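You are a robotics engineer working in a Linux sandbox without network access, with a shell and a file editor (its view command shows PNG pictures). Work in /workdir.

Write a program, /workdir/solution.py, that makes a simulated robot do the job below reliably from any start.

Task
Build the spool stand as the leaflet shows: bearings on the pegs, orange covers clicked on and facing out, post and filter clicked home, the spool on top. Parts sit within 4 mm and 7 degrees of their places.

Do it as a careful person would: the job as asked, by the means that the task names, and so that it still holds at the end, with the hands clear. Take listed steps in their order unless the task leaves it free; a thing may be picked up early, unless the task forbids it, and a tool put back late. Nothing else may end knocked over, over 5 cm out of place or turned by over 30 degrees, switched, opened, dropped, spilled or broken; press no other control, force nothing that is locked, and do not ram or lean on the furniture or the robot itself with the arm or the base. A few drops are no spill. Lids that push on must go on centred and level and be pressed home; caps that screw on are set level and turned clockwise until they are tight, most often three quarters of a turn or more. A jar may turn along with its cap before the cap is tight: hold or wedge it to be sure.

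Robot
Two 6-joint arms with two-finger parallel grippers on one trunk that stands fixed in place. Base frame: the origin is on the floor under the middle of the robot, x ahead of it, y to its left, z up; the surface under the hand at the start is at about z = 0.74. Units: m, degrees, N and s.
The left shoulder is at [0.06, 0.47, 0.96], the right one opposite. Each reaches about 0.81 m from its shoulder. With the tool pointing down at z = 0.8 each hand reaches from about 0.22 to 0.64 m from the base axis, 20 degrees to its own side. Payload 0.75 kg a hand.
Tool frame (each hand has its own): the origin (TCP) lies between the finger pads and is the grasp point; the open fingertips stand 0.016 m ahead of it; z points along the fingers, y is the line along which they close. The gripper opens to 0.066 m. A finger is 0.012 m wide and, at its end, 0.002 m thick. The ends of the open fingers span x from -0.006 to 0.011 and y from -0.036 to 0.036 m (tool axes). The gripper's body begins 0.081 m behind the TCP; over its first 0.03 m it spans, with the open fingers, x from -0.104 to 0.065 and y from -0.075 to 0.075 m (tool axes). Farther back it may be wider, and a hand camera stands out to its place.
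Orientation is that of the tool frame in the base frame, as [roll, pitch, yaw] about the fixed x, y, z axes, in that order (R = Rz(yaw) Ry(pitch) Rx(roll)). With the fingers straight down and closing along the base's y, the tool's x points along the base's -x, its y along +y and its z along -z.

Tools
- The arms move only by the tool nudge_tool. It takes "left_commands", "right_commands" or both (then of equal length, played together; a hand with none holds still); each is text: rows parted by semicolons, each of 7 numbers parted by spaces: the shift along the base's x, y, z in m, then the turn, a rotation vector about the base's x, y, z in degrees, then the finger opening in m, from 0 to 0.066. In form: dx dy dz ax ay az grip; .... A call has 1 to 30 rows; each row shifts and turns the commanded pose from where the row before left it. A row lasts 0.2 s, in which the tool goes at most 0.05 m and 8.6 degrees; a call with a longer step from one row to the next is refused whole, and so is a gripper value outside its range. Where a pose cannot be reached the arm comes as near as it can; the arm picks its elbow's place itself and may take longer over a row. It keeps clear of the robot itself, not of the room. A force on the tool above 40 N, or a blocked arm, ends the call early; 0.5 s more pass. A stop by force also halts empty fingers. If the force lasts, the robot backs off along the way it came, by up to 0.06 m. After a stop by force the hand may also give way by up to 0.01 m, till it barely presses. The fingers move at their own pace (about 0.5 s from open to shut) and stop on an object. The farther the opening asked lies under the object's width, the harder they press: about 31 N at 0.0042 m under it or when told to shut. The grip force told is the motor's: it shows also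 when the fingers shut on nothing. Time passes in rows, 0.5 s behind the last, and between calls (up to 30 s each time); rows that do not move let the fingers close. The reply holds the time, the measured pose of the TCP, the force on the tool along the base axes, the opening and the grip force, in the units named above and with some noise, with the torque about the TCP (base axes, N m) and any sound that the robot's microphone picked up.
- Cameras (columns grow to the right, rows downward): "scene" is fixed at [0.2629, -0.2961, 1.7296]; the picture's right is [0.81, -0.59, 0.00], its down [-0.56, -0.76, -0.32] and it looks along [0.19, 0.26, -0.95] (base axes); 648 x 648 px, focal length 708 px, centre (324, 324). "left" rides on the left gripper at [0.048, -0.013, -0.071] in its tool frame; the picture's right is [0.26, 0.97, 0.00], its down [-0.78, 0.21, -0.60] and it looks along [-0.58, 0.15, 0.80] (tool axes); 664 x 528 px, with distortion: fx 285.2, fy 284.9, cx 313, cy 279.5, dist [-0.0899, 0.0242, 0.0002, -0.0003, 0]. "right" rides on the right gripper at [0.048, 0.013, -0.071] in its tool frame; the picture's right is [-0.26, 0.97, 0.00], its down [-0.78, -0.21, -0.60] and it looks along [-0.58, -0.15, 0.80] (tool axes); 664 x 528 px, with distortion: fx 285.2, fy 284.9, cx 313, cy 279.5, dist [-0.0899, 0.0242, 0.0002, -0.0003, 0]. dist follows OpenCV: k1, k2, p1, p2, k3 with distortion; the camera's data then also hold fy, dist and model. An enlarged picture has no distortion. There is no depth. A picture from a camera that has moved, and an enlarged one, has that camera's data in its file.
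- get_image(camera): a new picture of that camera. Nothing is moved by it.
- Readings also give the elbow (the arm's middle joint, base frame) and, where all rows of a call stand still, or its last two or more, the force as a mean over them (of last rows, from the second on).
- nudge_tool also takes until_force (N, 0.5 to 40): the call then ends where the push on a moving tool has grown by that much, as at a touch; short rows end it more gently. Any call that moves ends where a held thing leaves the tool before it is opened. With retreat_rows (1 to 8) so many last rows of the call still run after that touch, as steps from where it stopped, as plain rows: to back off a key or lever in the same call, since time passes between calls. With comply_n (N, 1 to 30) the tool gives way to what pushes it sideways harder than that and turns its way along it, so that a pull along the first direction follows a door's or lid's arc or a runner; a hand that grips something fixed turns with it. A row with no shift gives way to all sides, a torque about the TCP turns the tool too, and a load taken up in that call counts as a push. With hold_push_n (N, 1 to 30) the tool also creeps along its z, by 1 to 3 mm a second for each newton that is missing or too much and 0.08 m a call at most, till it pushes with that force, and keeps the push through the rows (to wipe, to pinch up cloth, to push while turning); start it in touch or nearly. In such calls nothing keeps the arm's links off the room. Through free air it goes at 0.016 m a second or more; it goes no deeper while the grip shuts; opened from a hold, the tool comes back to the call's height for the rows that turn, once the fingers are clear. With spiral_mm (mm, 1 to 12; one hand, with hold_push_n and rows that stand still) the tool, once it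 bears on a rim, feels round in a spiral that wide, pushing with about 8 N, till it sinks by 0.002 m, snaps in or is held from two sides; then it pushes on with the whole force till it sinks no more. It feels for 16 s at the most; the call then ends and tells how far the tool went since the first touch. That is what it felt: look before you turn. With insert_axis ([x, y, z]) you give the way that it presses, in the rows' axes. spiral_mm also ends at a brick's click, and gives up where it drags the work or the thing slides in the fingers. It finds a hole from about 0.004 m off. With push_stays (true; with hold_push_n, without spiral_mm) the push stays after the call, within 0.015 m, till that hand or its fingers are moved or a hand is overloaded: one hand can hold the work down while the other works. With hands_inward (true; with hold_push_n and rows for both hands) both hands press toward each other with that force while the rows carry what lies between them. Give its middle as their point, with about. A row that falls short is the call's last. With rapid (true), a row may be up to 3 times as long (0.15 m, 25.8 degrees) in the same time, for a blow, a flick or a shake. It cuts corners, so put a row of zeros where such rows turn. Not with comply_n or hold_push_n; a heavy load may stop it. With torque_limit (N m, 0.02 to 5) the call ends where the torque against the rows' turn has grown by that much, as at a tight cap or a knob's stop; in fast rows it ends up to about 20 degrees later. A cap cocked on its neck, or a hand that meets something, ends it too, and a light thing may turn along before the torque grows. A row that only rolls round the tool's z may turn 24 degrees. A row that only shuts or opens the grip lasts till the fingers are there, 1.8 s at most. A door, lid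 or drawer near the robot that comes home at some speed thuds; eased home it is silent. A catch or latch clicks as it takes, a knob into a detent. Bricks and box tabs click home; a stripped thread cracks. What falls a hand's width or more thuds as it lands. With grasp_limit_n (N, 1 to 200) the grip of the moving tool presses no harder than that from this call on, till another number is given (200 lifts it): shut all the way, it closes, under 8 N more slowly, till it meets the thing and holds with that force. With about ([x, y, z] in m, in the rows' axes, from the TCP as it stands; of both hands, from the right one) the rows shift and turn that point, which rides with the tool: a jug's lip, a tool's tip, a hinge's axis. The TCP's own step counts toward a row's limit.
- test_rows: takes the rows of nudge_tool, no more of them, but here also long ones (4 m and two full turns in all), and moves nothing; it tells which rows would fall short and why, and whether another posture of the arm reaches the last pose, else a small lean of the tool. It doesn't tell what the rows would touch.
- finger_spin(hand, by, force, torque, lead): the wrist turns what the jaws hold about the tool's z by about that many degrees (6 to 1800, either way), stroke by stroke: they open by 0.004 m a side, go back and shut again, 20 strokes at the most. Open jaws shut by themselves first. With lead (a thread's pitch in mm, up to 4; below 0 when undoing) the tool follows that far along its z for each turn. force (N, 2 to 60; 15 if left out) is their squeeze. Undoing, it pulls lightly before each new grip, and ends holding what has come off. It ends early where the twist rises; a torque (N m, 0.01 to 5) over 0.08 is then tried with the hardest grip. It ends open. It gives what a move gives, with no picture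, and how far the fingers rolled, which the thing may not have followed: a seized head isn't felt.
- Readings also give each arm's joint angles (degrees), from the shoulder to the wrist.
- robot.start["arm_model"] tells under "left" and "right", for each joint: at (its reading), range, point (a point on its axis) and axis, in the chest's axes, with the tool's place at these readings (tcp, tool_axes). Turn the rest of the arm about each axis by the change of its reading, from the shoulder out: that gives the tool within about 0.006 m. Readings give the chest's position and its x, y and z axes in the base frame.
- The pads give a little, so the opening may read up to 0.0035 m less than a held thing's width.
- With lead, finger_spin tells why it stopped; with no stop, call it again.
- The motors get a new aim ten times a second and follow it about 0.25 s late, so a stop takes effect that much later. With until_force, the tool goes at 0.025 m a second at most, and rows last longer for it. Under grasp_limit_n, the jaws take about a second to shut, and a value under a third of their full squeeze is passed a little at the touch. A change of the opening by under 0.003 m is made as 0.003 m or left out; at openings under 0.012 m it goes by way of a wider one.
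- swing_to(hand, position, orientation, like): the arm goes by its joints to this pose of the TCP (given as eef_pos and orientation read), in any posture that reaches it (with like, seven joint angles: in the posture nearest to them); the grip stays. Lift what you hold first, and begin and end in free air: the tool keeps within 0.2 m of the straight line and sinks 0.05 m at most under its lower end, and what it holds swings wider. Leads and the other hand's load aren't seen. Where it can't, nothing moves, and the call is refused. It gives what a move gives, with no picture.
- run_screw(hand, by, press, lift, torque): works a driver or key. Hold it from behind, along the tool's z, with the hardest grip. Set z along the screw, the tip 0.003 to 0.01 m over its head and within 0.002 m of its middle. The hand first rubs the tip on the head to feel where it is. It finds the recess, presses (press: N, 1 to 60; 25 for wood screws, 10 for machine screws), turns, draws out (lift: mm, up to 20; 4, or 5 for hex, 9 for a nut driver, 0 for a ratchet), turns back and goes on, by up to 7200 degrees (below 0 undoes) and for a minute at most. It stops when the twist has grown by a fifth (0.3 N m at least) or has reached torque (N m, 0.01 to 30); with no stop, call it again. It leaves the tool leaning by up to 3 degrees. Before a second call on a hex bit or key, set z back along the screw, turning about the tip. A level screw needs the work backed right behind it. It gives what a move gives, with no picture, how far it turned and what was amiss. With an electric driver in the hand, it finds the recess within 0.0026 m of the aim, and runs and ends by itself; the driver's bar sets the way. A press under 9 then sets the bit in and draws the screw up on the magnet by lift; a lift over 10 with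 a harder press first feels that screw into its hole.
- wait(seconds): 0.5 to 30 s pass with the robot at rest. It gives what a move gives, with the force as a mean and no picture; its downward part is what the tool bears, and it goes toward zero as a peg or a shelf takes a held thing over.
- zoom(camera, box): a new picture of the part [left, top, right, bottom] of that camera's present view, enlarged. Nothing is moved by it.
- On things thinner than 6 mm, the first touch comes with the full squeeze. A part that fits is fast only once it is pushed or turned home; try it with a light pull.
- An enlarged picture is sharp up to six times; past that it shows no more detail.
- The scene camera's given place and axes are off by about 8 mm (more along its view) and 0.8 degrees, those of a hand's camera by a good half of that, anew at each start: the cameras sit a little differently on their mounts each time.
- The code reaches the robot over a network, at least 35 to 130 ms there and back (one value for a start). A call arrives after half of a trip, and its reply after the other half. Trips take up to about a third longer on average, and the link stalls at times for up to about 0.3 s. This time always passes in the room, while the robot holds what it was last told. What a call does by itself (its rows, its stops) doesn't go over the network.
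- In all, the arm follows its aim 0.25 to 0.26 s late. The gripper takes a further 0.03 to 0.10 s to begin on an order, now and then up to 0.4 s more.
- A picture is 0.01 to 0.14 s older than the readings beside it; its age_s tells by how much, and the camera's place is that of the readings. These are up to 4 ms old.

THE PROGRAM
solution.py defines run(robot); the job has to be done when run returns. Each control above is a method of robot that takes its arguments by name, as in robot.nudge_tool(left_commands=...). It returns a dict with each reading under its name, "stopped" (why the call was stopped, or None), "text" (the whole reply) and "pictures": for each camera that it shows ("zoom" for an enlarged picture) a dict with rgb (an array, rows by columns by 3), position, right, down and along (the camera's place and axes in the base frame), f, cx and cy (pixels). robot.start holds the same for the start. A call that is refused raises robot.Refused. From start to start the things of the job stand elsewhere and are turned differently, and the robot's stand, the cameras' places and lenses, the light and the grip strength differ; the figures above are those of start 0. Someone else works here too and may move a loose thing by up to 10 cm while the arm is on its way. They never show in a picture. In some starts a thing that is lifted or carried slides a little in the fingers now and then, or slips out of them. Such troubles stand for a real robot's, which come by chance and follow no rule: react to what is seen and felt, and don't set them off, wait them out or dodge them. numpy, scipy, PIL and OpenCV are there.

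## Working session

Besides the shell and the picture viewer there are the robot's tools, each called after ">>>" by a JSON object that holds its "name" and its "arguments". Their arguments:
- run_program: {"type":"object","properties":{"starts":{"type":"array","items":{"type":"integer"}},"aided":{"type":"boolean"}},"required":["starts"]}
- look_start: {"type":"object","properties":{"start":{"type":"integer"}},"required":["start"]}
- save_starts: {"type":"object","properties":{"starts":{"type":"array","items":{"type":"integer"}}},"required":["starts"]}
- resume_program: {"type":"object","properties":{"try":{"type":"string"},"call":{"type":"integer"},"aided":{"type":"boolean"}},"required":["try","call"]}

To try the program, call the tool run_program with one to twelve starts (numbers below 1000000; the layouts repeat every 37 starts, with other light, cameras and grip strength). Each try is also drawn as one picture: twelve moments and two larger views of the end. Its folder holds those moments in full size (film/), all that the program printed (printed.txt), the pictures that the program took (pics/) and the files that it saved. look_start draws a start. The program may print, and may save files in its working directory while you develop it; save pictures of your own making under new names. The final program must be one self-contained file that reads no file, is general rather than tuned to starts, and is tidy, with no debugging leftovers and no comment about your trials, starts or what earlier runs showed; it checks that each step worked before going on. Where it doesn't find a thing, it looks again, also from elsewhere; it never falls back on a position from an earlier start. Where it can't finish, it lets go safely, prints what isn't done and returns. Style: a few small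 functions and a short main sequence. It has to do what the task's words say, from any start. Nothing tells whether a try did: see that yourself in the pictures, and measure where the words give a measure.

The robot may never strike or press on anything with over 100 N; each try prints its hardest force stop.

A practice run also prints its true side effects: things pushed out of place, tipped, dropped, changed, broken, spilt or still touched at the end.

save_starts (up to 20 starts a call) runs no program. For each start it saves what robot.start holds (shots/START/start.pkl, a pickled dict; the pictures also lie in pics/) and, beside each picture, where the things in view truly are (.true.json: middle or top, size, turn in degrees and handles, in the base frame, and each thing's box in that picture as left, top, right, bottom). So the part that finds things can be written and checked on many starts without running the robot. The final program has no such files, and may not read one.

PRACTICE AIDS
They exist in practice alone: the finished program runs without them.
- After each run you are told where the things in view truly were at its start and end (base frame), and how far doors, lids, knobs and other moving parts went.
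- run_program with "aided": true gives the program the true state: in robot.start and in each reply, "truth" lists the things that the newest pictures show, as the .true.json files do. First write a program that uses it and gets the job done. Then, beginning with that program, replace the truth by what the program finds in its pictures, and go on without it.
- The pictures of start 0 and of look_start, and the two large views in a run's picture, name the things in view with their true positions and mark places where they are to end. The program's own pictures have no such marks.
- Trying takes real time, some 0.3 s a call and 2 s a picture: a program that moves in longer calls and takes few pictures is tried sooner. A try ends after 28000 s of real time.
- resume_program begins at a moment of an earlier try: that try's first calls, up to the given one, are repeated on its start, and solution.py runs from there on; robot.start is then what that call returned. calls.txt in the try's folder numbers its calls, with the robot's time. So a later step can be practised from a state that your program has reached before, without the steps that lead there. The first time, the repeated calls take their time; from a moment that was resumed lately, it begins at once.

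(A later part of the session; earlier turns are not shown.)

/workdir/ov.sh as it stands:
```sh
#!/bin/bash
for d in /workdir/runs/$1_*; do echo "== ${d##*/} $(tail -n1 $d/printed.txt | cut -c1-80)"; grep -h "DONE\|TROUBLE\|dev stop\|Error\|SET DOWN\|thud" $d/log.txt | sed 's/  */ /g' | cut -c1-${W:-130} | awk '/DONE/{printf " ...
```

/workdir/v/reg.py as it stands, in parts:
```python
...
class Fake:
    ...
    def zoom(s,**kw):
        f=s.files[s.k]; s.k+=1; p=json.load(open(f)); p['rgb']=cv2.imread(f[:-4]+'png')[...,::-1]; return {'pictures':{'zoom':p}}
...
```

>>> {"name": "run_program", "arguments": {"starts": [12,17,6,18,19], "aided": true}}

```text
start 12: the program ran to its end; ended at 371 s after 151 calls; force stops 0; side effects: none; picture: runs/041_start12/film.png
truly, at the start (base frame, m): stand base middle [0.485, -0.214, 0.756], turned 138.0 degrees; roller frame middle [0.422, 0.167, 0.75], turned 136.0 degrees; ball bearing middle [0.555, 0.155, 0.755], turned -99.0 degrees; ball bearing middle [0.547, 0.104, 0.755], turned -99.0 degrees; roller frame middle [0.379, -0.021, 0.75], turned 99.0 degrees; ball bearing middle [0.538, 0.052, 0.755], turned -99.0 degrees; ball bearing middle [0.53, 0.001, 0.755], turned -99.0 degrees; small spool middle [0.439, -0.404, 0.817], turned 10.0 degrees; frame cover middle [0.278, -0.161, 0.744], turned -63.0 degrees; frame cover middle [0.243, 0.088, 0.744], turned 96.0 degrees; guide post middle [0.273, -0.368, 0.78], turned -95.0 degrees; dust filter middle [0.306, -0.508, 0.751], turned 134.0 degrees; bearing rack middle [0.543, 0.078, 0.748], turned -99.0 degrees; post holder middle [0.273, -0.368, 0.749], turned -95.0 degrees; spool chock middle [0.439, -0.404, 0.75], turned -80.0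 degrees; red tape gun middle [0.414, 0.449, 0.769], turned 10.0 degrees
truly, at the end (base frame, m): stand base middle [0.485, -0.214, 0.756], turned 138.0 degrees; roller frame middle [0.422, 0.167, 0.75], turned 136.0 degrees; ball bearing middle [0.555, 0.155, 0.755], turned -99.0 degrees; ball bearing middle [0.547, 0.104, 0.755], turned -99.0 degrees; roller frame middle [0.379, -0.021, 0.75], turned 99.0 degrees; ball bearing middle [0.538, 0.052, 0.755], turned -99.0 degrees; ball bearing middle [0.53, 0.001, 0.755], turned -99.0 degrees; small spool middle [0.439, -0.404, 0.817], turned 10.0 degrees; frame cover middle [0.278, -0.161, 0.744], turned -63.0 degrees; frame cover middle [0.243, 0.088, 0.744], turned 96.0 degrees; guide post middle [0.273, -0.368, 0.78], turned -95.0 degrees; dust filter middle [0.306, -0.508, 0.751], turned 134.0 degrees; post holder middle [0.273, -0.368, 0.749], turned -95.0 degrees; spool chock middle [0.439, -0.404, 0.75], turned -80.0 degrees; red tape gun middle [0.414, 0.449, 0.769], turned 10.0 degrees; brown carton right bottom flap middle [0.288, 0.655, 0.744], turned to -0.0 degrees (shut 90.0, open 0.0)
truly, parts that move: brown carton right bottom flap turns from 90 (shut) to 0 (open) degrees: -0 at the start, -0 to -0 on the way, -0 at the end; brown carton right wall turns from 90 (shut) to 0 (open) degrees: 2 at the start, 2 to 2 on the way, 2 at the end; brown carton right top flap turns from 90 (shut) to 0 (open) degrees: -0 at the start, -0 to -0 on the way, -0 at the end; brown carton back top flap turns from 90 (shut) to 0 (open) degrees: 0 at the start, 0 to 0 on the way, 0 at the end; brown carton back bottom flap turns from 90 (shut) to 0 (open) degrees: 0 at the start, 0 to 0 on the way, 0 at the end
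Trying again: a filter is not in sight.
Trying again: a filter is not in sight.
Trying again: a filter is not in sight.
missing ['filter']

start 17: the program ran to its end; ended at 130 s after 47 calls; force stops 0; side effects: none; picture: runs/041_start17/film.png
truly, at the start (base frame, m): stand base middle [0.481, -0.293, 0.756], turned 166.0 degrees; roller frame middle [0.398, -0.087, 0.75], turned -86.0 degrees; ball bearing middle [0.537, 0.103, 0.755], turned -94.0 degrees; ball bearing middle [0.533, 0.051, 0.755], turned -94.0 degrees; roller frame middle [0.304, -0.191, 0.75], turned -89.0 degrees; ball bearing middle [0.53, -0.001, 0.755], turned -94.0 degrees; ball bearing middle [0.526, -0.053, 0.755], turned -94.0 degrees; small spool middle [0.459, -0.482, 0.817], turned 28.0 degrees; frame cover middle [0.435, 0.052, 0.744], turned -9.0 degrees; frame cover middle [0.268, 0.104, 0.744], turned -109.0 degrees; guide post middle [0.335, -0.464, 0.78], turned -71.0 degrees; dust filter middle [0.307, -0.637, 0.751], turned 147.0 degrees; post holder middle [0.335, -0.464, 0.749], turned -71.0 degrees; spool chock middle [0.459, -0.482, 0.75], turned -62.0 degrees; leaflet middle [0.758, -0.211, 0.873], turned -73.0 degrees; bearing rack middle [0.531, 0.025, 0.748], turned -94.0 degrees
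truly, at the end (base frame, m): stand base middle [0.481, -0.293, 0.756], turned 166.0 degrees; roller frame middle [0.398, -0.087, 0.75], turned -86.0 degrees; ball bearing middle [0.537, 0.103, 0.755], turned -94.0 degrees; ball bearing middle [0.533, 0.051, 0.755], turned -94.0 degrees; roller frame middle [0.304, -0.191, 0.75], turned -89.0 degrees; ball bearing middle [0.53, -0.001, 0.755], turned -94.0 degrees; ball bearing middle [0.526, -0.053, 0.755], turned -94.0 degrees; small spool middle [0.459, -0.482, 0.817], turned 28.0 degrees; frame cover middle [0.435, 0.052, 0.744], turned -9.0 degrees; frame cover middle [0.268, 0.104, 0.744], turned -109.0 degrees; guide post middle [0.335, -0.464, 0.78], turned -71.0 degrees; dust filter middle [0.307, -0.637, 0.751], turned 147.0 degrees; post holder middle [0.335, -0.464, 0.749], turned -71.0 degrees; red tape gun middle [0.414, 0.399, 0.769], turned 10.0 degrees; spool chock middle [0.459, -0.482, 0.75], turned -62.0 degrees; brown carton right bottom flap middle [0.288, 0.605, 0.744], turned to -0.0 degrees (shut 90.0, open 0.0)
truly, parts that move: brown carton right bottom flap turns from 90 (shut) to 0 (open) degrees: -0 at the start, -0 to -0 on the way, -0 at the end; brown carton right wall turns from 90 (shut) to 0 (open) degrees: 2 at the start, 2 to 2 on the way, 2 at the end; brown carton back bottom flap turns from 90 (shut) to 0 (open) degrees: 0 at the start, 0 to 0 on the way, 0 at the end
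missing []

start 6: the program ran to its end; ended at 147 s after 50 calls; force stops 0; side effects: none; picture: runs/041_start6/film.png
truly, at the start (base frame, m): stand base middle [0.507, -0.273, 0.756], turned 17.0 degrees; roller frame middle [0.421, -0.062, 0.75], turned -85.0 degrees; ball bearing middle [0.52, 0.055, 0.755], turned -76.0 degrees; ball bearing middle [0.532, 0.005, 0.755], turned -76.0 degrees; roller frame middle [0.3, 0.152, 0.75], turned -144.0 degrees; ball bearing middle [0.544, -0.046, 0.755], turned -76.0 degrees; ball bearing middle [0.557, -0.096, 0.755], turned -76.0 degrees; small spool middle [0.513, -0.479, 0.817], turned 19.0 degrees; frame cover middle [0.299, -0.204, 0.744], turned 55.0 degrees; frame cover middle [0.341, -0.047, 0.744], turned 81.0 degrees; guide post middle [0.373, -0.45, 0.78], turned -80.0 degrees; dust filter middle [0.286, -0.326, 0.751], turned -61.0 degrees; post holder middle [0.373, -0.45, 0.749], turned -80.0 degrees; spool chock middle [0.513, -0.479, 0.75], turned -71.0 degrees; bearing rack middle [0.538, -0.02, 0.748], turned -76.0 degrees; red tape gun middle [0.414, 0.399, 0.769], turned 10.0 degrees
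truly, at the end (base frame, m): stand base middle [0.507, -0.273, 0.756], turned 17.0 degrees; roller frame middle [0.421, -0.062, 0.75], turned -85.0 degrees; ball bearing middle [0.52, 0.055, 0.755], turned -76.0 degrees; ball bearing middle [0.532, 0.005, 0.755], turned -76.0 degrees; roller frame middle [0.3, 0.152, 0.75], turned -144.0 degrees; ball bearing middle [0.544, -0.046, 0.755], turned -76.0 degrees; ball bearing middle [0.557, -0.096, 0.755], turned -76.0 degrees; small spool middle [0.513, -0.479, 0.817], turned 19.0 degrees; frame cover middle [0.299, -0.204, 0.744], turned 55.0 degrees; frame cover middle [0.341, -0.047, 0.744], turned 81.0 degrees; guide post middle [0.373, -0.45, 0.78], turned -80.0 degrees; dust filter middle [0.286, -0.326, 0.751], turned -61.0 degrees; post holder middle [0.373, -0.45, 0.749], turned -80.0 degrees; red tape gun middle [0.414, 0.399, 0.769], turned 10.0 degrees; spool chock middle [0.513, -0.479, 0.75], turned -71.0 degrees; brown carton right bottom flap middle [0.288, 0.605, 0.744], turned to -0.0 degrees (shut 90.0, open 0.0)
truly, parts that move: brown carton right bottom flap turns from 90 (shut) to 0 (open) degrees: -0 at the start, -0 to -0 on the way, -0 at the end; brown carton right wall turns from 90 (shut) to 0 (open) degrees: 2 at the start, 2 to 2 on the way, 2 at the end; brown carton back bottom flap turns from 90 (shut) to 0 (open) degrees: 0 at the start, 0 to 0 on the way, 0 at the end
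missing []

start 18: the program ran to its end; ended at 218 s after 94 calls; force stops 0; side effects: none; picture: runs/041_start18/film.png
truly, at the start (base frame, m): stand base middle [0.418, -0.229, 0.756], turned 90.0 degrees; roller frame middle [0.465, -0.039, 0.75], turned -96.0 degrees; ball bearing middle [0.541, 0.127, 0.755], turned -82.0 degrees; ball bearing middle [0.548, 0.075, 0.755], turned -82.0 degrees; roller frame middle [0.444, 0.17, 0.75], turned 102.0 degrees; ball bearing middle [0.556, 0.024, 0.755], turned -82.0 degrees; ball bearing middle [0.564, -0.028, 0.755], turned -82.0 degrees; small spool middle [0.599, -0.422, 0.817], turned -18.0 degrees; frame cover middle [0.338, -0.068, 0.744], turned 14.0 degrees; frame cover middle [0.335, 0.164, 0.744], turned 129.0 degrees; guide post middle [0.449, -0.435, 0.78], turned -58.0 degrees; dust filter middle [0.313, -0.43, 0.751], turned -178.0 degrees; bearing rack middle [0.552, 0.05, 0.748], turned -82.0 degrees; post holder middle [0.449, -0.435, 0.749], turned -58.0 degrees; red tape gun middle [0.464, 0.449, 0.769], turned 10.0 degrees; spool chock middle [0.599, -0.422, 0.75], turned -108.0 degrees
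truly, at the end (base frame, m): stand base middle [0.418, -0.229, 0.756], turned 90.0 degrees; roller frame middle [0.465, -0.039, 0.75], turned -96.0 degrees; ball bearing middle [0.541, 0.127, 0.755], turned -82.0 degrees; ball bearing middle [0.548, 0.075, 0.755], turned -82.0 degrees; roller frame middle [0.444, 0.17, 0.75], turned 102.0 degrees; ball bearing middle [0.556, 0.024, 0.755], turned -82.0 degrees; ball bearing middle [0.564, -0.028, 0.755], turned -82.0 degrees; small spool middle [0.599, -0.422, 0.817], turned -18.0 degrees; frame cover middle [0.338, -0.068, 0.744], turned 14.0 degrees; frame cover middle [0.335, 0.164, 0.744], turned 129.0 degrees; guide post middle [0.449, -0.435, 0.78], turned -58.0 degrees; dust filter middle [0.313, -0.43, 0.751], turned -178.0 degrees; post holder middle [0.449, -0.435, 0.749], turned -58.0 degrees; red tape gun middle [0.464, 0.449, 0.769], turned 10.0 degrees; brown carton right wall middle [0.42, 0.655, 0.744], turned to 2.0 degrees (shut 90.0, open 0.0); brown carton back wall middle [0.42, 0.685, 0.751], turned to 178.0 degrees (shut 90.0, open 0.0)
truly, parts that move: brown carton right wall turns from 90 (shut) to 0 (open) degrees: 2 at the start, 2 to 2 on the way, 2 at the end; brown carton back wall turns from 90 (shut) to 0 (open) degrees: 178 at the start, 178 to 178 on the way, 178 at the end; brown carton right bottom flap turns from 90 (shut) to 0 (open) degrees: -0 at the start, -0 to -0 on the way, -0 at the end; brown carton back bottom flap turns from 90 (shut) to 0 (open) degrees: 0 at the start, 0 to 0 on the way, 0 at the end; brown carton right top flap turns from 90 (shut) to 0 (open) degrees: -0 at the start, -0 to -0 on the way, -0 at the end
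Trying again: a base is not in sight.
missing []

start 19: the program ran to its end; ended at 137 s after 48 calls; force stops 0; side effects: none; picture: runs/041_start19/film.png
truly, at the start (base frame, m): stand base middle [0.495, -0.168, 0.756], turned 179.0 degrees; roller frame middle [0.403, 0.136, 0.75], turned -80.0 degrees; ball bearing middle [0.526, 0.184, 0.755], turned -96.0 degrees; ball bearing middle [0.52, 0.132, 0.755], turned -96.0 degrees; roller frame middle [0.255, 0.28, 0.75], turned -85.0 degrees; ball bearing middle [0.515, 0.08, 0.755], turned -96.0 degrees; ball bearing middle [0.509, 0.029, 0.755], turned -96.0 degrees; small spool middle [0.436, -0.328, 0.817], turned -4.0 degrees; frame cover middle [0.278, 0.112, 0.744], turned -106.0 degrees; frame cover middle [0.3, -0.098, 0.744], turned -173.0 degrees; guide post middle [0.305, -0.195, 0.78], turned -95.0 degrees; dust filter middle [0.384, -0.46, 0.751], turned 125.0 degrees; bearing rack middle [0.517, 0.106, 0.748], turned -96.0 degrees; post holder middle [0.305, -0.195, 0.749], turned -95.0 degrees; spool chock middle [0.436, -0.328, 0.75], turned -94.0 degrees; leaflet middle [0.698, -0.12, 0.873], turned -91.0 degrees
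truly, at the end (base frame, m): stand base middle [0.495, -0.168, 0.756], turned 179.0 degrees; roller frame middle [0.403, 0.136, 0.75], turned -80.0 degrees; ball bearing middle [0.526, 0.184, 0.755], turned -96.0 degrees; ball bearing middle [0.52, 0.132, 0.755], turned -96.0 degrees; roller frame middle [0.255, 0.28, 0.75], turned -85.0 degrees; ball bearing middle [0.515, 0.08, 0.755], turned -96.0 degrees; ball bearing middle [0.509, 0.029, 0.755], turned -96.0 degrees; small spool middle [0.436, -0.328, 0.817], turned -4.0 degrees; frame cover middle [0.278, 0.112, 0.744], turned -106.0 degrees; frame cover middle [0.3, -0.098, 0.744], turned -173.0 degrees; guide post middle [0.305, -0.195, 0.78], turned -95.0 degrees; dust filter middle [0.384, -0.46, 0.751], turned 125.0 degrees; spool chock middle [0.436, -0.328, 0.75], turned -94.0 degrees; post holder middle [0.305, -0.195, 0.749], turned -95.0 degrees; red tape gun middle [0.414, 0.549, 0.769], turned 10.0 degrees
missing []
```

```bash
cd /workdir && for s in 12 17 18; do echo == $s; grep -v "travel\|   T \|   T0\|  fit" runs/041_start$s/log.txt | sed 's/  */ /g' | cut -c1-220; done
```

```text
== 12
 24 19 offsets [ 0.4 -0. -0.3 -1.8 0.1 1.6] [ 0.7 0.3 -0.4 -3. 0.6 1.8]
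 24 28 find base 1 0.73[ 485. -215. 759.] 0.15[530. 186. 758.] 0.13[ 707. -350. 759.] 0.11[ 740. -270. 758.] 0.09[490. 501. 758.]
 24 30 find spool 1 0.65[ 441. -408. 816.] 0.23[ 448. -449. 817.]
 24 35 find leaflet 1 0.56[ 787. -212. 873.] 0.21[828. -92. 873.]
 24 36 find rack 1 0.73[547. 79. 746.]
 24 39 find frame 1 0.78[424. 168. 750.] 0.74[380. -21. 750.] 0.33[394. -11. 750.]
 26 42 recognise frame [424. 168. 750.] -> 0.82 [424. 168. 751.] up [-0. -0. 1.] x [-0.7 0.7]
 28 44 recognise frame [380. -21. 750.] -> 0.90 [380. -21. 750.] up [-0. -0. 1.] x [-0.2 1. ]
 28 45 find cover 1 0.70[ 279. -162. 744.] 0.65[244. 88. 745.]
 31 46 recognise cover [ 279. -162. 744.] -> 0.97 [ 279. -162. 745.] up [-0. 0. 1.] x [-0.5 0.9]
 34 48 recognise cover [244. 88. 745.] -> 0.97 [244. 88. 745.] up [-0. 0. 1.] x [-0.1 1. ]
 34 49 find filter 1 0.51[ 307. -511. 751.]
 37 50 recognise filter [ 307. -511. 751.] -> 0.59 [ 306. -512. 751.] up [-1. 0. 0.] x [-0. 0.]
 37 55 find bearing 1 0.46[533. 1. 756.] 0.45[550. 105. 756.] 0.43[559. 156. 756.] 0.43[542. 53. 756.]
 40 56 recognise bearing [533. 1. 756.] -> 0.89 [533. 1. 756.] up [ 0. -0. 1.] x [1. 0.1]
 43 57 recognise bearing [550. 105. 756.] -> 0.85 [550. 105. 756.] up [-0. 0. 1.] x [-0.9 0.4]
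 45 58 recognise bearing [559. 156. 756.] -> 0.74 [559. 156. 756.] up [-0. 0. 1.] x [-0.9 0.4]
 47 59 recognise bearing [542. 53. 756.] -> 0.80 [542. 53. 756.] up [-0. 0. 1.] x [0.1 1. ]
 47 66 find post in its holder 1 0.65[ 274. -370. 777.] 0.13[225. 46. 777.] 0.06[438. 209. 777.]
 49 68 recognise post in its holder [ 274. -370. 777.] -> 0.81 [ 273. -370. 777.] up [0. 0. 1.] x [0.1 1. ]
 49 71 find filter 3 0.51[ 307. -511. 751.]
 51 72 recognise filter [ 307. -511. 751.] -> 0.58 [ 307. -511. 751.] up [-1. 0. 0.] x [-0. 0.]
 51 72 SURVEY base[ 485. -215. 759.] choc[ 441. -408. 750.] spoo[ 441. -408. 816.] leaf[ 787. -212. 873.] rack[547. 79. 746.] fram[424. 168. 751.] fram[380. -21. 750.] cove[ 279. -162. 745.] cove[244. 88. 745.] bear[533.
 51 72 TROUBLE a filter is not in sight < take_stock < persist
 52 72 grip left 66 65.9 F [ 8.3 -2.8 2.2]
 53 72 grip left 66 65.9 F [ 7.8 -2.7 2.8]
 54 72 slide left [ 288.8 399.5 1087.1] miss [ 1.9 0.1 -3.8 0.1 0.7 -0.1] F [-5.7 3.3 -6.7]
 55 72 grip right 66 65.9 F [-5.6 -1.5 -4.4]
 56 72 grip right 66 65.9 F [-6.1 -2.2 -3.9]
 57 72 slide right [ 310. -385.3 1043. ] miss [-0.3 0.1 2.8 0.6 -0.5 -0. ] F [ 1.6 0. -6.5]
 97 109 offsets [ 0.4 -0. -0.3 -1.8 0.1 1.6] [ 0.7 0.3 -0.3 -3. 0.6 1.8]
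 97 116 find filter 1 0.49[ 307. -511. 751.]
 99 118 recognise filter [ 307. -511. 751.] -> 0.59 [ 306. -512. 751.] up [-1. 0. 0.] x [-0. 0.]
 99 122 find filter 3 0.49[ 307. -511. 751.]
 101 123 recognise filter [ 307. -511. 751.] -> 0.59 [ 306. -512. 751.] up [-1. 0. 0.] x [-0. 0.]
 101 123 SURVEY base[ 485. -216. 758.] choc[ 441. -408. 750.] spoo[ 440. -409. 816.] leaf[ 787. -212. 873.] rack[547. 78. 746.] fram[424. 167. 750.] fram[381. -21. 750.] cove[ 279. -162. 745.] cove[244. 88. 745.] bear[53
 101 123 TROUBLE a filter is not in sight < take_stock < persist
 102 123 grip left 66 65.9 F [ 0.4 0.1 -6.2]
 103 123 grip left 66 65.9 F [ 0.9 0.3 -5.9]
 104 123 slide left [ 285.4 399.5 1084.4] miss [ 2.2 -1.1 -3.8 0.2 0.7 0.2] F [-5.9 1.9 -7.5]
 105 123 grip right 66 65.9 F [9.2 2.5 3.6]
 106 123 grip right 66 65.9 F [8.3 3.2 2.7]
 107 123 slide right [ 306.2 -379.9 1049. ] miss [-0.4 -0. -0.4 -0.2 -0. 0. ] F [ 1.5 -1. -6.3]
 147 162 offsets [ 0.4 -0.1 -0.3 -1.7 0. 1.6] [ 0.7 0.3 -0.3 -3.1 0.6 1.8]
 147 169 find filter 1 0.49[ 306. -512. 751.]
 149 171 recognise filter [ 306. -512. 751.] -> 0.57 [ 306. -513. 751.] up [-1. 0. 0.] x [-0. 0.]
 149 174 find filter 3 0.49[ 306. -512. 751.]
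 151 176 recognise filter [ 306. -512. 751.] -> 0.60 [ 306. -512. 751.] up [-1. 0. 0.] x [-0. 0.]
 151 176 SURVEY base[ 485. -216. 758.] choc[ 441. -408. 750.] spoo[ 440. -409. 816.] leaf[ 787. -212. 873.] rack[547. 77. 746.] fram[425. 167. 750.] fram[381. -22. 750.] cove[ 279. -163. 744.] cove[244. 87. 745.] bear[53
 151 176 TROUBLE a filter is not in sight < take_stock < persist
 151 176 THING base [ 485. -216. 758.] x [-0.7 0.7 -0. ] z [-0. -0. 1.]
 151 176 THING chock [ 441. -408. 750.] x [-1. -0.2 0. ] z [0. 0. 1.]
 151 176 THING spool [ 440. -409. 816.] x [ 1. 0.2 -0. ] z [ 0.2 -1. 0. ]
 151 176 THING leaflet [ 787. -212. 873.] x [-0.2 -1. -0. ] z [-0. -0. 1.]
 151 176 THING rack [547. 77. 746.] x [0.2 1. 0. ] z [ 0. -0. 1.]
 151 176 THING frame [425. 167. 750.] x [-0.7 0.7 -0. ] z [-0. -0. 1.]
 151 176 THING frame [381. -22. 750.] x [-0.2 1. -0. ] z [-0. -0. 1.]
 151 176 THING cover [ 279. -163. 744.] x [-0.5 0.9 -0. ] z [0. 0. 1.]
 151 176 THING cover [244. 87. 745.] x [-0.1 1. -0. ] z [0. 0. 1.]
 151 176 THING bearing [533. 0. 756.] x [1. 0.1 0. ] z [-0. -0. 1.]
 151 176 THING bearing [550. 103. 756.] x [-1. 0.3 -0. ] z [-0. 0. 1.]
 151 176 THING bearing [559. 155. 756.] x [-0.9 0.4 -0. ] z [-0. 0. 1.]
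 151 176 THING bearing [542. 52. 756.] x [-0.1 1. -0. ] z [-0. 0. 1.]
 151 176 THING holder [ 273. -370. 749.] x [0.1 1. 0. ] z [ 0. -0. 1.]
 151 176 THING post [ 273. -371. 779.] x [0.1 1. 0. ] z [ 0. -0. 1.]
== 17
 24 17 offsets [-1.1 -0.2 0.1 -0.1 1.9 3.7] [-0.3 -0.2 -0.3 2. -1.4 2.9]
 24 23 find base 1 0.77[ 486. -287. 759.] 0.15[497. 173. 758.] 0.11[ 766. -367. 758.] 0.04[ 816. -123. 758.]
 24 25 find spool 1 0.58[ 466. -479. 817.]
 24 29 find leaflet 1 0.48[ 771. -205. 872.]
 24 30 find rack 1 0.70[536. 32. 746.]
 24 33 find frame 1 0.74[402. -81. 750.] 0.72[ 309. -187. 750.]
 26 36 recognise frame [402. -81. 750.] -> 0.83 [402. -81. 751.] up [0. 0. 1.] x [ 0.1 -1. ]
 29 38 recognise frame [ 309. -187. 750.] -> 0.92 [ 309. -187. 750.] up [-0. 0. 1.] x [ 0. -1.]
 29 40 find cover 1 0.73[269. 109. 744.] 0.68[438. 58. 744.] 0.16[ 193. -617. 745.]
 31 41 recognise cover [269. 109. 744.] -> 0.97 [270. 109. 745.] up [0. 0. 1.] x [0.3 0.9]
 33 43 recognise cover [438. 58. 744.] -> 0.96 [438. 58. 744.] up [-0. -0. 1.] x [-1. 0.1]
 33 44 find filter 1 0.43[ 314. -634. 751.]
 35 45 recognise filter [ 314. -634. 751.] -> 0.71 [ 315. -636. 751.] up [-1. 0. 0.] x [-0. 0.]
 35 48 find bearing 1 0.41[535. 6. 756.] 0.41[531. -46. 756.] 0.40[541. 111. 756.] 0.39[538. 58. 756.]
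 38 49 recognise bearing [535. 6. 756.] -> 0.93 [534. 6. 756.] up [-0. -0. 1.] x [0.8 0.5]
 40 50 recognise bearing [531. -46. 756.] -> 0.90 [530. -46. 756.] up [-0. -0. 1.] x [-0.6 0.8]
 43 52 recognise bearing [541. 111. 756.] -> 0.84 [541. 110. 756.] up [ 0. -0. 1.] x [1. 0.2]
 45 53 recognise bearing [538. 58. 756.] -> 0.85 [537. 58. 756.] up [ 0. -0. 1.] x [0.2 1. ]
 45 61 find post in its holder 1 0.63[ 342. -461. 777.] 0.14[490. 19. 777.] 0.11[473. 98. 777.]
 47 62 recognise post in its holder [ 342. -461. 777.] -> 0.75 [ 342. -461. 777.] up [ 0. -0. 1.] x [-0.3 0.9]
 47 62 SURVEY base[ 486. -287. 759.] choc[ 466. -479. 750.] spoo[ 466. -479. 817.] leaf[ 771. -205. 872.] rack[536. 32. 746.] fram[402. -81. 751.] fram[ 309. -187. 750.] cove[270. 109. 745.] cove[438. 58. 744.] filt[ 315
 47 62 THING base [ 486. -287. 759.] x [-1. 0.2 -0. ] z [-0. -0. 1.]
 47 62 THING chock [ 466. -479. 750.] x [ 0.9 0.5 -0. ] z [0. 0. 1.]
 47 62 THING spool [ 466. -479. 817.] x [-0.9 -0.5 -0. ] z [-0.5 0.9 -0. ]
 47 62 THING leaflet [ 771. -205. 872.] x [ 0.3 -1. 0. ] z [0. 0. 1.]
 47 62 THING rack [536. 32. 746.] x [ 0.1 1. -0. ] z [0. 0. 1.]
 47 62 THING frame [402. -81. 751.] x [ 0.1 -1. 0. ] z [-0. 0. 1.]
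 47 62 THING frame [ 309. -187. 750.] x [ 0. -1. -0.] z [-0. -0. 1.]
 47 62 THING cover [270. 109. 745.] x [0.3 0.9 0. ] z [-0. -0. 1.]
 47 62 THING cover [438. 58. 744.] x [-1. 0.1 -0. ] z [-0. -0. 1.]
 47 62 THING filter [ 315. -636. 751.] x [-0. 0. -1.] z [-0.8 0.6 0. ]
 47 62 THING bearing [534. 6. 756.] x [ 0.8 0.5 -0. ] z [0. 0. 1.]
 47 62 THING bearing [530. -46. 756.] x [-0.6 0.8 -0. ] z [-0. 0. 1.]
 47 62 THING bearing [541. 110. 756.] x [1. 0.2 0. ] z [-0. 0. 1.]
 47 62 THING bearing [537. 58. 756.] x [0.2 1. 0. ] z [-0. -0. 1.]
 47 62 THING holder [ 342. -461. 749.] x [-0.3 0.9 0. ] z [-0. -0. 1.]
 47 62 THING post [ 342. -461. 780.] x [-0.3 0.9 0. ] z [-0. -0. 1.]
== 18
 24 18 offsets [ 0.5 0.2 -0.3 -1.3 -1.7 -3.5] [ 0.3 0.2 -0.3 -2.7 -0.3 1.1]
 24 23 find base 1 0.39[ 422. -232. 759.] 0.20[ 797. -263. 758.]
 24 25 find spool 1 0.59[ 605. -428. 817.]
 24 29 find leaflet 1 0.55[ 811. -190. 873.]
 24 32 find rack 1 0.72[561. 47. 746.] 0.53[565. 17. 746.] 0.36[238. 51. 746.] 0.36[ 235. -439. 746.] 0.33[238. -71. 746.] 0.26[ 426. -244. 746.]
 24 35 find frame 1 0.78[452. 168. 750.] 0.72[472. -42. 750.]
 26 39 recognise frame [452. 168. 750.] -> 0.96 [452. 168. 751.] up [ 0. -0. 1.] x [-0.2 1. ]
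 28 41 recognise frame [472. -42. 750.] -> 0.84 [471. -42. 751.] up [-0. 0. 1.] x [-0.1 -1. ]
 28 46 find cover 1 0.79[342. 163. 745.] 0.77[344. -71. 745.] 0.17[ 230. -626. 744.] 0.13[271. 185. 745.] 0.13[ 227. -499. 745.] 0.08[ 240. -453. 744.]
 31 48 recognise cover [342. 163. 745.] -> 0.97 [341. 163. 745.] up [ 0. -0. 1.] x [-0.6 0.8]
 33 50 recognise cover [344. -71. 745.] -> 0.97 [344. -71. 745.] up [ 0. -0. 1.] x [1. 0.2]
 33 51 find filter 1 0.63[ 317. -435. 751.]
 36 52 recognise filter [ 317. -435. 751.] -> 0.83 [ 317. -435. 750.] up [-1. -0. -0.] x [0. 0.]
 36 58 find bearing 1 0.42[571. -29. 755.] 0.41[564. 20. 755.] 0.40[550. 125. 756.] 0.37[557. 72. 756.]
 39 60 recognise bearing [571. -29. 755.] -> 0.88 [571. -31. 755.] up [-0. -0. 1.] x [0.2 1. ]
 42 61 recognise bearing [564. 20. 755.] -> 0.81 [564. 21. 756.] up [0. 0. 1.] x [1. 0.2]
 44 62 recognise bearing [550. 125. 756.] -> 0.82 [549. 125. 756.] up [ 0. -0. 1.] x [-0.2 1. ]
 46 63 recognise bearing [557. 72. 756.] -> 0.82 [557. 73. 756.] up [ 0. -0. 1.] x [-0.3 1. ]
 46 74 find post in its holder 1 0.68[ 453. -440. 777.] 0.18[232. 223. 777.] 0.16[ 469. -734. 777.] 0.16[ 397. -234. 777.] 0.16[231. 50. 777.] 0.15[278. -73. 777.]
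 48 75 recognise post in its holder [ 453. -440. 777.] -> 0.87 [ 453. -440. 777.] up [0. 0. 1.] x [-0.5 0.8]
 48 75 SURVEY choc[ 605. -428. 750.] spoo[ 605. -428. 817.] leaf[ 811. -190. 873.] rack[561. 47. 746.] fram[452. 168. 751.] fram[471. -42. 751.] cove[341. 163. 745.] cove[344. -71. 745.] filt[ 317. -435. 750.] bear[571. 
 48 75 TROUBLE a base is not in sight < take_stock < persist
 49 75 grip left 66 65.9 F [ 8.5 -2.8 1.3]
 50 75 grip left 66 65.9 F [ 6.8 -3.9 2.3]
 51 75 slide left [ 290.7 407.1 1086.2] miss [ 1. -1.7 -4.2 0.1 0.8 -0. ] F [-3.8 2. -5.8]
 52 75 grip right 66 65.9 F [8.8 5. 2.1]
 53 75 grip right 66 65.9 F [8.9 5.1 2.2]
 54 75 slide right [ 383.6 -320.3 1102.4] miss [-2.7 -0.2 -1.6 -0.3 -0.1 -0.1] F [ 0.5 0.3 -7. ]
 94 108 offsets [ 0.5 0.2 -0.3 -1.4 -1.8 -3.6] [ 0.4 0.2 -0.4 -2.7 -0.4 1.1]
 94 126 find base 1 0.46[ 422. -233. 759.] 0.23[ 352. -231. 759.]
 94 126 SURVEY choc[ 605. -428. 750.] spoo[ 604. -429. 817.] leaf[ 811. -190. 873.] rack[561. 46. 746.] fram[452. 167. 751.] fram[472. -42. 751.] cove[342. 163. 745.] cove[344. -71. 745.] filt[ 317. -436. 750.] bear[571.
 94 126 THING chock [ 605. -428. 750.] x [ 0.9 -0.3 0. ] z [0. 0. 1.]
 94 126 THING spool [ 604. -429. 817.] x [-0.9 0.3 -0. ] z [ 0.3 0.9 -0. ]
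 94 126 THING leaflet [ 811. -190. 873.] x [-0.1 -1. -0. ] z [ 0. -0. 1.]
 94 126 THING rack [561. 46. 746.] x [-0.1 1. -0. ] z [0. 0. 1.]
 94 126 THING frame [452. 167. 751.] x [-0.2 1. 0. ] z [ 0. -0. 1.]
 94 126 THING frame [472. -42. 751.] x [-0.1 -1. -0. ] z [ 0. -0. 1.]
 94 126 THING cover [342. 163. 745.] x [-0.6 0.8 -0. ] z [-0. -0. 1.]
 94 126 THING cover [344. -71. 745.] x [1. 0.2 0. ] z [-0. 0. 1.]
 94 126 THING filter [ 317. -436. 750.] x [ 0. 0. -1.] z [-1. -0. -0.]
 94 126 THING bearing [571. -31. 756.] x [ 0.3 1. -0. ] z [-0. 0. 1.]
 94 126 THING bearing [564. 21. 756.] x [1. 0. 0.] z [-0. -0. 1.]
 94 126 THING bearing [549. 125. 756.] x [-0.1 1. 0. ] z [-0. -0. 1.]
 94 126 THING bearing [557. 73. 756.] x [-0.4 0.9 -0. ] z [-0. -0. 1.]
 94 126 THING holder [ 453. -440. 749.] x [-0.5 0.8 0. ] z [ 0. -0. 1.]
 94 126 THING post [ 453. -440. 779.] x [-0.5 0.8 0. ] z [ 0. -0. 1.]
 94 126 THING base [ 422. -233. 759.] x [ 0. 1. -0.] z [0. 0. 1.]
```

```bash
cd /workdir && for s in 6 19; do echo == $s; grep -v "travel\|   T \|   T0\|  fit" runs/041_start$s/log.txt | sed 's/  */ /g' | cut -c1-220; done
```

```text
== 6
 24 18 offsets [-1.2 -0.1 -0.1 2. -0.3 -2. ] [ 0.9 -0.1 -0.2 -2.7 -1.7 -2.9]
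 24 26 find base 1 0.71[ 514. -273. 759.] 0.26[305. 275. 758.] 0.14[ 739. -362. 759.] 0.11[495. 431. 759.] 0.08[ 788. -361. 758.]
 24 28 find spool 1 0.65[ 522. -482. 817.]
 24 32 find leaflet 1 0.52[ 790. -215. 872.]
 24 33 find rack 1 0.72[547. -19. 746.]
 24 37 find frame 1 0.78[306. 152. 750.] 0.73[428. -61. 750.]
 26 40 recognise frame [306. 152. 750.] -> 0.96 [306. 152. 751.] up [-0. -0. 1.] x [-0.8 -0.6]
 28 42 recognise frame [428. -61. 750.] -> 0.88 [428. -62. 751.] up [-0. -0. 1.] x [ 0.1 -1. ]
 28 45 find cover 1 0.78[347. -48. 744.] 0.76[ 306. -206. 744.] 0.37[ 316. -192. 744.] 0.17[ 193. -473. 745.]
 31 47 recognise cover [347. -48. 744.] -> 0.97 [347. -48. 745.] up [-0. -0. 1.] x [0.1 1. ]
 34 48 recognise cover [ 306. -206. 744.] -> 0.97 [ 306. -206. 745.] up [0. 0. 1.] x [0.6 0.8]
 34 49 find filter 1 0.53[ 293. -328. 751.]
 36 50 recognise filter [ 293. -328. 751.] -> 0.69 [ 293. -329. 751.] up [-1. 0. -0.] x [-0. 0.]
 36 57 find bearing 1 0.43[540. 7. 756.] 0.40[553. -44. 756.] 0.40[528. 57. 756.] 0.40[566. -94. 756.]
 39 59 recognise bearing [540. 7. 756.] -> 0.90 [540. 7. 756.] up [-0. -0. 1.] x [-0.8 0.5]
 41 60 recognise bearing [553. -44. 756.] -> 0.90 [553. -44. 756.] up [-0. -0. 1.] x [-0.6 0.8]
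 44 61 recognise bearing [528. 57. 756.] -> 0.74 [528. 57. 756.] up [-0. -0. 1.] x [-0.7 0.7]
 47 62 recognise bearing [566. -94. 756.] -> 0.92 [565. -95. 756.] up [ 0. -0. 1.] x [0.7 0.7]
 47 71 find post in its holder 1 0.67[ 380. -453. 777.] 0.18[ 487. -346. 777.] 0.08[437. -54. 777.]
 50 72 recognise post in its holder [ 380. -453. 777.] -> 0.79 [ 380. -453. 777.] up [0. 0. 1.] x [-0.2 1. ]
 50 72 SURVEY base[ 514. -273. 759.] choc[ 522. -482. 750.] spoo[ 522. -482. 817.] leaf[ 790. -215. 872.] rack[547. -19. 746.] fram[306. 152. 751.] fram[428. -62. 751.] cove[347. -48. 745.] cove[ 306. -206. 745.] filt[ 2
 50 72 THING base [ 514. -273. 759.] x [1. 0.3 0. ] z [-0. 0. 1.]
 50 72 THING chock [ 522. -482. 750.] x [ 0.9 0.3 -0. ] z [0. 0. 1.]
 50 72 THING spool [ 522. -482. 817.] x [-0.9 -0.3 -0. ] z [-0.3 0.9 -0. ]
 50 72 THING leaflet [ 790. -215. 872.] x [ 0. -1. -0.] z [ 0. -0. 1.]
 50 72 THING rack [547. -19. 746.] x [-0.2 1. -0. ] z [0. 0. 1.]
 50 72 THING frame [306. 152. 751.] x [-0.8 -0.6 -0. ] z [-0. -0. 1.]
 50 72 THING frame [428. -62. 751.] x [ 0.1 -1. -0. ] z [ 0. -0. 1.]
 50 72 THING cover [347. -48. 745.] x [ 0.1 1. -0. ] z [-0. 0. 1.]
 50 72 THING cover [ 306. -206. 745.] x [0.6 0.8 0. ] z [-0. -0. 1.]
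 50 72 THING filter [ 293. -329. 751.] x [-0. 0. -1.] z [ 0.5 -0.9 -0. ]
 50 72 THING bearing [540. 7. 756.] x [-0.8 0.5 -0. ] z [-0. -0. 1.]
 50 72 THING bearing [553. -44. 756.] x [-0.6 0.8 -0. ] z [-0. 0. 1.]
 50 72 THING bearing [528. 57. 756.] x [-0.7 0.7 -0. ] z [-0. -0. 1.]
 50 72 THING bearing [565. -95. 756.] x [0.7 0.7 0. ] z [-0. -0. 1.]
 50 72 THING holder [ 380. -453. 749.] x [-0.2 1. 0. ] z [ 0. -0. 1.]
 50 72 THING post [ 380. -453. 780.] x [-0.2 1. 0. ] z [ 0. -0. 1.]
== 19
 24 17 offsets [-0.4 0.1 -0.6 -0.5 1.4 -1.9] [ 0.2 -0.2 -0.1 0.7 -2.2 1.9]
 24 24 find base 1 0.76[ 501. -165. 759.] 0.15[ 636. -268. 759.]
 24 26 find spool 1 0.63[ 443. -326. 817.] 0.14[ 440. -300. 817.] 0.14[ 417. -318. 817.]
 24 31 find leaflet 1 0.54[ 709. -116. 872.] 0.18[711. 28. 872.]
 24 33 find rack 1 0.73[524. 111. 746.] 0.59[522. 90. 746.]
 24 35 find frame 1 0.77[407. 140. 750.] 0.72[256. 282. 750.]
 26 38 recognise frame [407. 140. 750.] -> 0.93 [407. 140. 751.] up [-0. -0. 1.] x [ 0.2 -1. ]
 29 40 recognise frame [256. 282. 750.] -> 0.90 [256. 282. 751.] up [-0. 0. 1.] x [ 0.1 -1. ]
 29 44 find cover 1 0.77[282. 115. 745.] 0.76[305. -95. 744.]
 32 45 recognise cover [282. 115. 745.] -> 0.97 [282. 115. 745.] up [0. 0. 1.] x [0.3 1. ]
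 34 46 recognise cover [305. -95. 744.] -> 0.97 [305. -96. 745.] up [ 0. -0. 1.] x [1. 0.1]
 34 47 find filter 1 0.48[ 391. -458. 751.] 0.29[ 399. -472. 751.]
 36 49 recognise filter [ 391. -458. 751.] -> 0.74 [ 391. -458. 751.] up [-1. -0. 0.] x [0. 0.]
 36 54 find bearing 1 0.43[515. 33. 756.] 0.42[521. 84. 756.] 0.41[532. 189. 756.] 0.41[526. 138. 756.]
 39 55 recognise bearing [515. 33. 756.] -> 0.87 [515. 32. 756.] up [-0. -0. 1.] x [-0.1 1. ]
 42 57 recognise bearing [521. 84. 756.] -> 0.93 [521. 85. 756.] up [ 0. -0. 1.] x [ 1. -0.]
 44 58 recognise bearing [532. 189. 756.] -> 0.89 [531. 190. 756.] up [ 0. -0. 1.] x [0.5 0.9]
 46 60 recognise bearing [526. 138. 756.] -> 0.93 [526. 138. 756.] up [ 0. -0. 1.] x [1. 0.2]
 46 66 find post in its holder 1 0.68[ 311. -192. 777.] 0.18[477. -74. 777.] 0.12[ 416. -273. 777.]
 48 67 recognise post in its holder [ 311. -192. 777.] -> 0.87 [ 311. -192. 777.] up [-0. -0. 1.] x [0.1 1. ]
 48 67 SURVEY base[ 501. -165. 759.] choc[ 443. -326. 750.] spoo[ 443. -326. 817.] leaf[ 709. -116. 872.] rack[524. 111. 746.] fram[407. 140. 751.] fram[256. 282. 751.] cove[282. 115. 745.] cove[305. -96. 745.] filt[ 391
 48 67 THING base [ 501. -165. 759.] x [-1. 0. 0.] z [ 0. -0. 1.]
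 48 67 THING chock [ 443. -326. 750.] x [ 1. -0.1 0. ] z [0. 0. 1.]
 48 67 THING spool [ 443. -326. 817.] x [-1. 0.1 0. ] z [ 0.1 1. -0. ]
 48 67 THING leaflet [ 709. -116. 872.] x [-0. -1. -0.] z [ 0. -0. 1.]
 48 67 THING rack [524. 111. 746.] x [ 0.1 1. -0. ] z [0. 0. 1.]
 48 67 THING frame [407. 140. 751.] x [ 0.2 -1. -0. ] z [ 0. -0. 1.]
 48 67 THING frame [256. 282. 751.] x [ 0.1 -1. -0. ] z [-0. -0. 1.]
 48 67 THING cover [282. 115. 745.] x [0.3 1. 0. ] z [ 0. -0. 1.]
 48 67 THING cover [305. -96. 745.] x [1. 0.1 0. ] z [-0. 0. 1.]
 48 67 THING filter [ 391. -458. 751.] x [ 0. 0. -1.] z [-0.6 0.8 0. ]
 48 67 THING bearing [515. 32. 756.] x [-0.1 1. -0. ] z [-0. 0. 1.]
 48 67 THING bearing [521. 85. 756.] x [ 1. -0. 0.] z [-0. 0. 1.]
 48 67 THING bearing [531. 190. 756.] x [0.5 0.9 0. ] z [-0. -0. 1.]
 48 67 THING bearing [526. 138. 756.] x [1. 0.2 0. ] z [-0. 0. 1.]
 48 67 THING holder [ 311. -192. 750.] x [ 0.1 1. -0. ] z [-0. 0. 1.]
 48 67 THING post [ 311. -192. 780.] x [ 0.1 1. -0. ] z [-0. 0. 1.]
```

```bash
cd /workdir && grep "close" runs/041_start12/log.txt | head -8; cat sh.py; ls runs/041_start18/pics | head -20
```

```text
  26    42   fit f003 close fra 0.27
  28    44   fit f004 close fra 0.73
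  31    47   fit f005 close cov 0.97
  34    48   fit f006 close cov 0.97
  37    50   fit f007 close fil 0.39
  40    56   fit f008 close bea 0.87
  43    57   fit f009 close bea 0.67
  45    58   fit f010 close bea 0.59
import sys,glob,cv2,numpy as np
d='v' if sys.argv[1]=='v' else sorted(glob.glob('runs/%s*'%sys.argv[1]))[0]; ims=[cv2.imread('%s/f%03d.jpg'%(d,int(k))) for k in sys.argv[3:]]; H=int(sys.argv[2])
ims=[cv2.resize(i,None,fx=H/len(i),fy=H/len(i),interpolation=cv2.INTER_AREA) for i in ims]
rows=[[]]
for i,k in zip(ims,sys.argv[3:]):
    cv2.putText(i,k,(4,16),0,.55,(0,255,255),2)
    if rows[-1] and sum(a.shape[1] for a in rows[-1])+i.shape[1]>1500: rows.append([])
    rows[-1].append(i[:H] if len(i)>=H else np.pad(i,((0,H-len(i)),(0,0),(0,0))))
rows=[np.hstack(r) for r in rows]; W=max(r.shape[1] for r in rows)
cv2.imwrite('v/a.png',np.vstack([np.pad(r,((0,0),(0,W-r.shape[1]),(0,0))) for r in rows]))
000_left.json
000_left.png
000_right.json
000_right.png
000_scene.json
000_scene.png
005_zoom.json
005_zoom.png
008_zoom.json
008_zoom.png
010_zoom.json
010_zoom.png
013_zoom.json
013_zoom.png
015_zoom.json
015_zoom.png
019_zoom.json
019_zoom.png
021_zoom.json
021_zoom.png
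```

```bash
cd /workdir && python3 sh.py 041_start12 440 7 3 4 && cp v/a.png v/b.png && python3 - <<'EOF'
import cv2,glob,numpy as np
fs=sorted(glob.glob('runs/041_start18/pics/*zoom.png'))[5:10]
ims=[cv2.imread(f) for f in fs]
ims=[cv2.resize(i,(600,477)) for i in ims]+[cv2.resize(cv2.imread('runs/041_start18/pics/000_scene.png'),(600,477))]
cv2.imwrite('v/a.png',np.vstack([np.hstack(ims[:3]),np.hstack(ims[3:])]))
EOF
```

```text
(no output)
```

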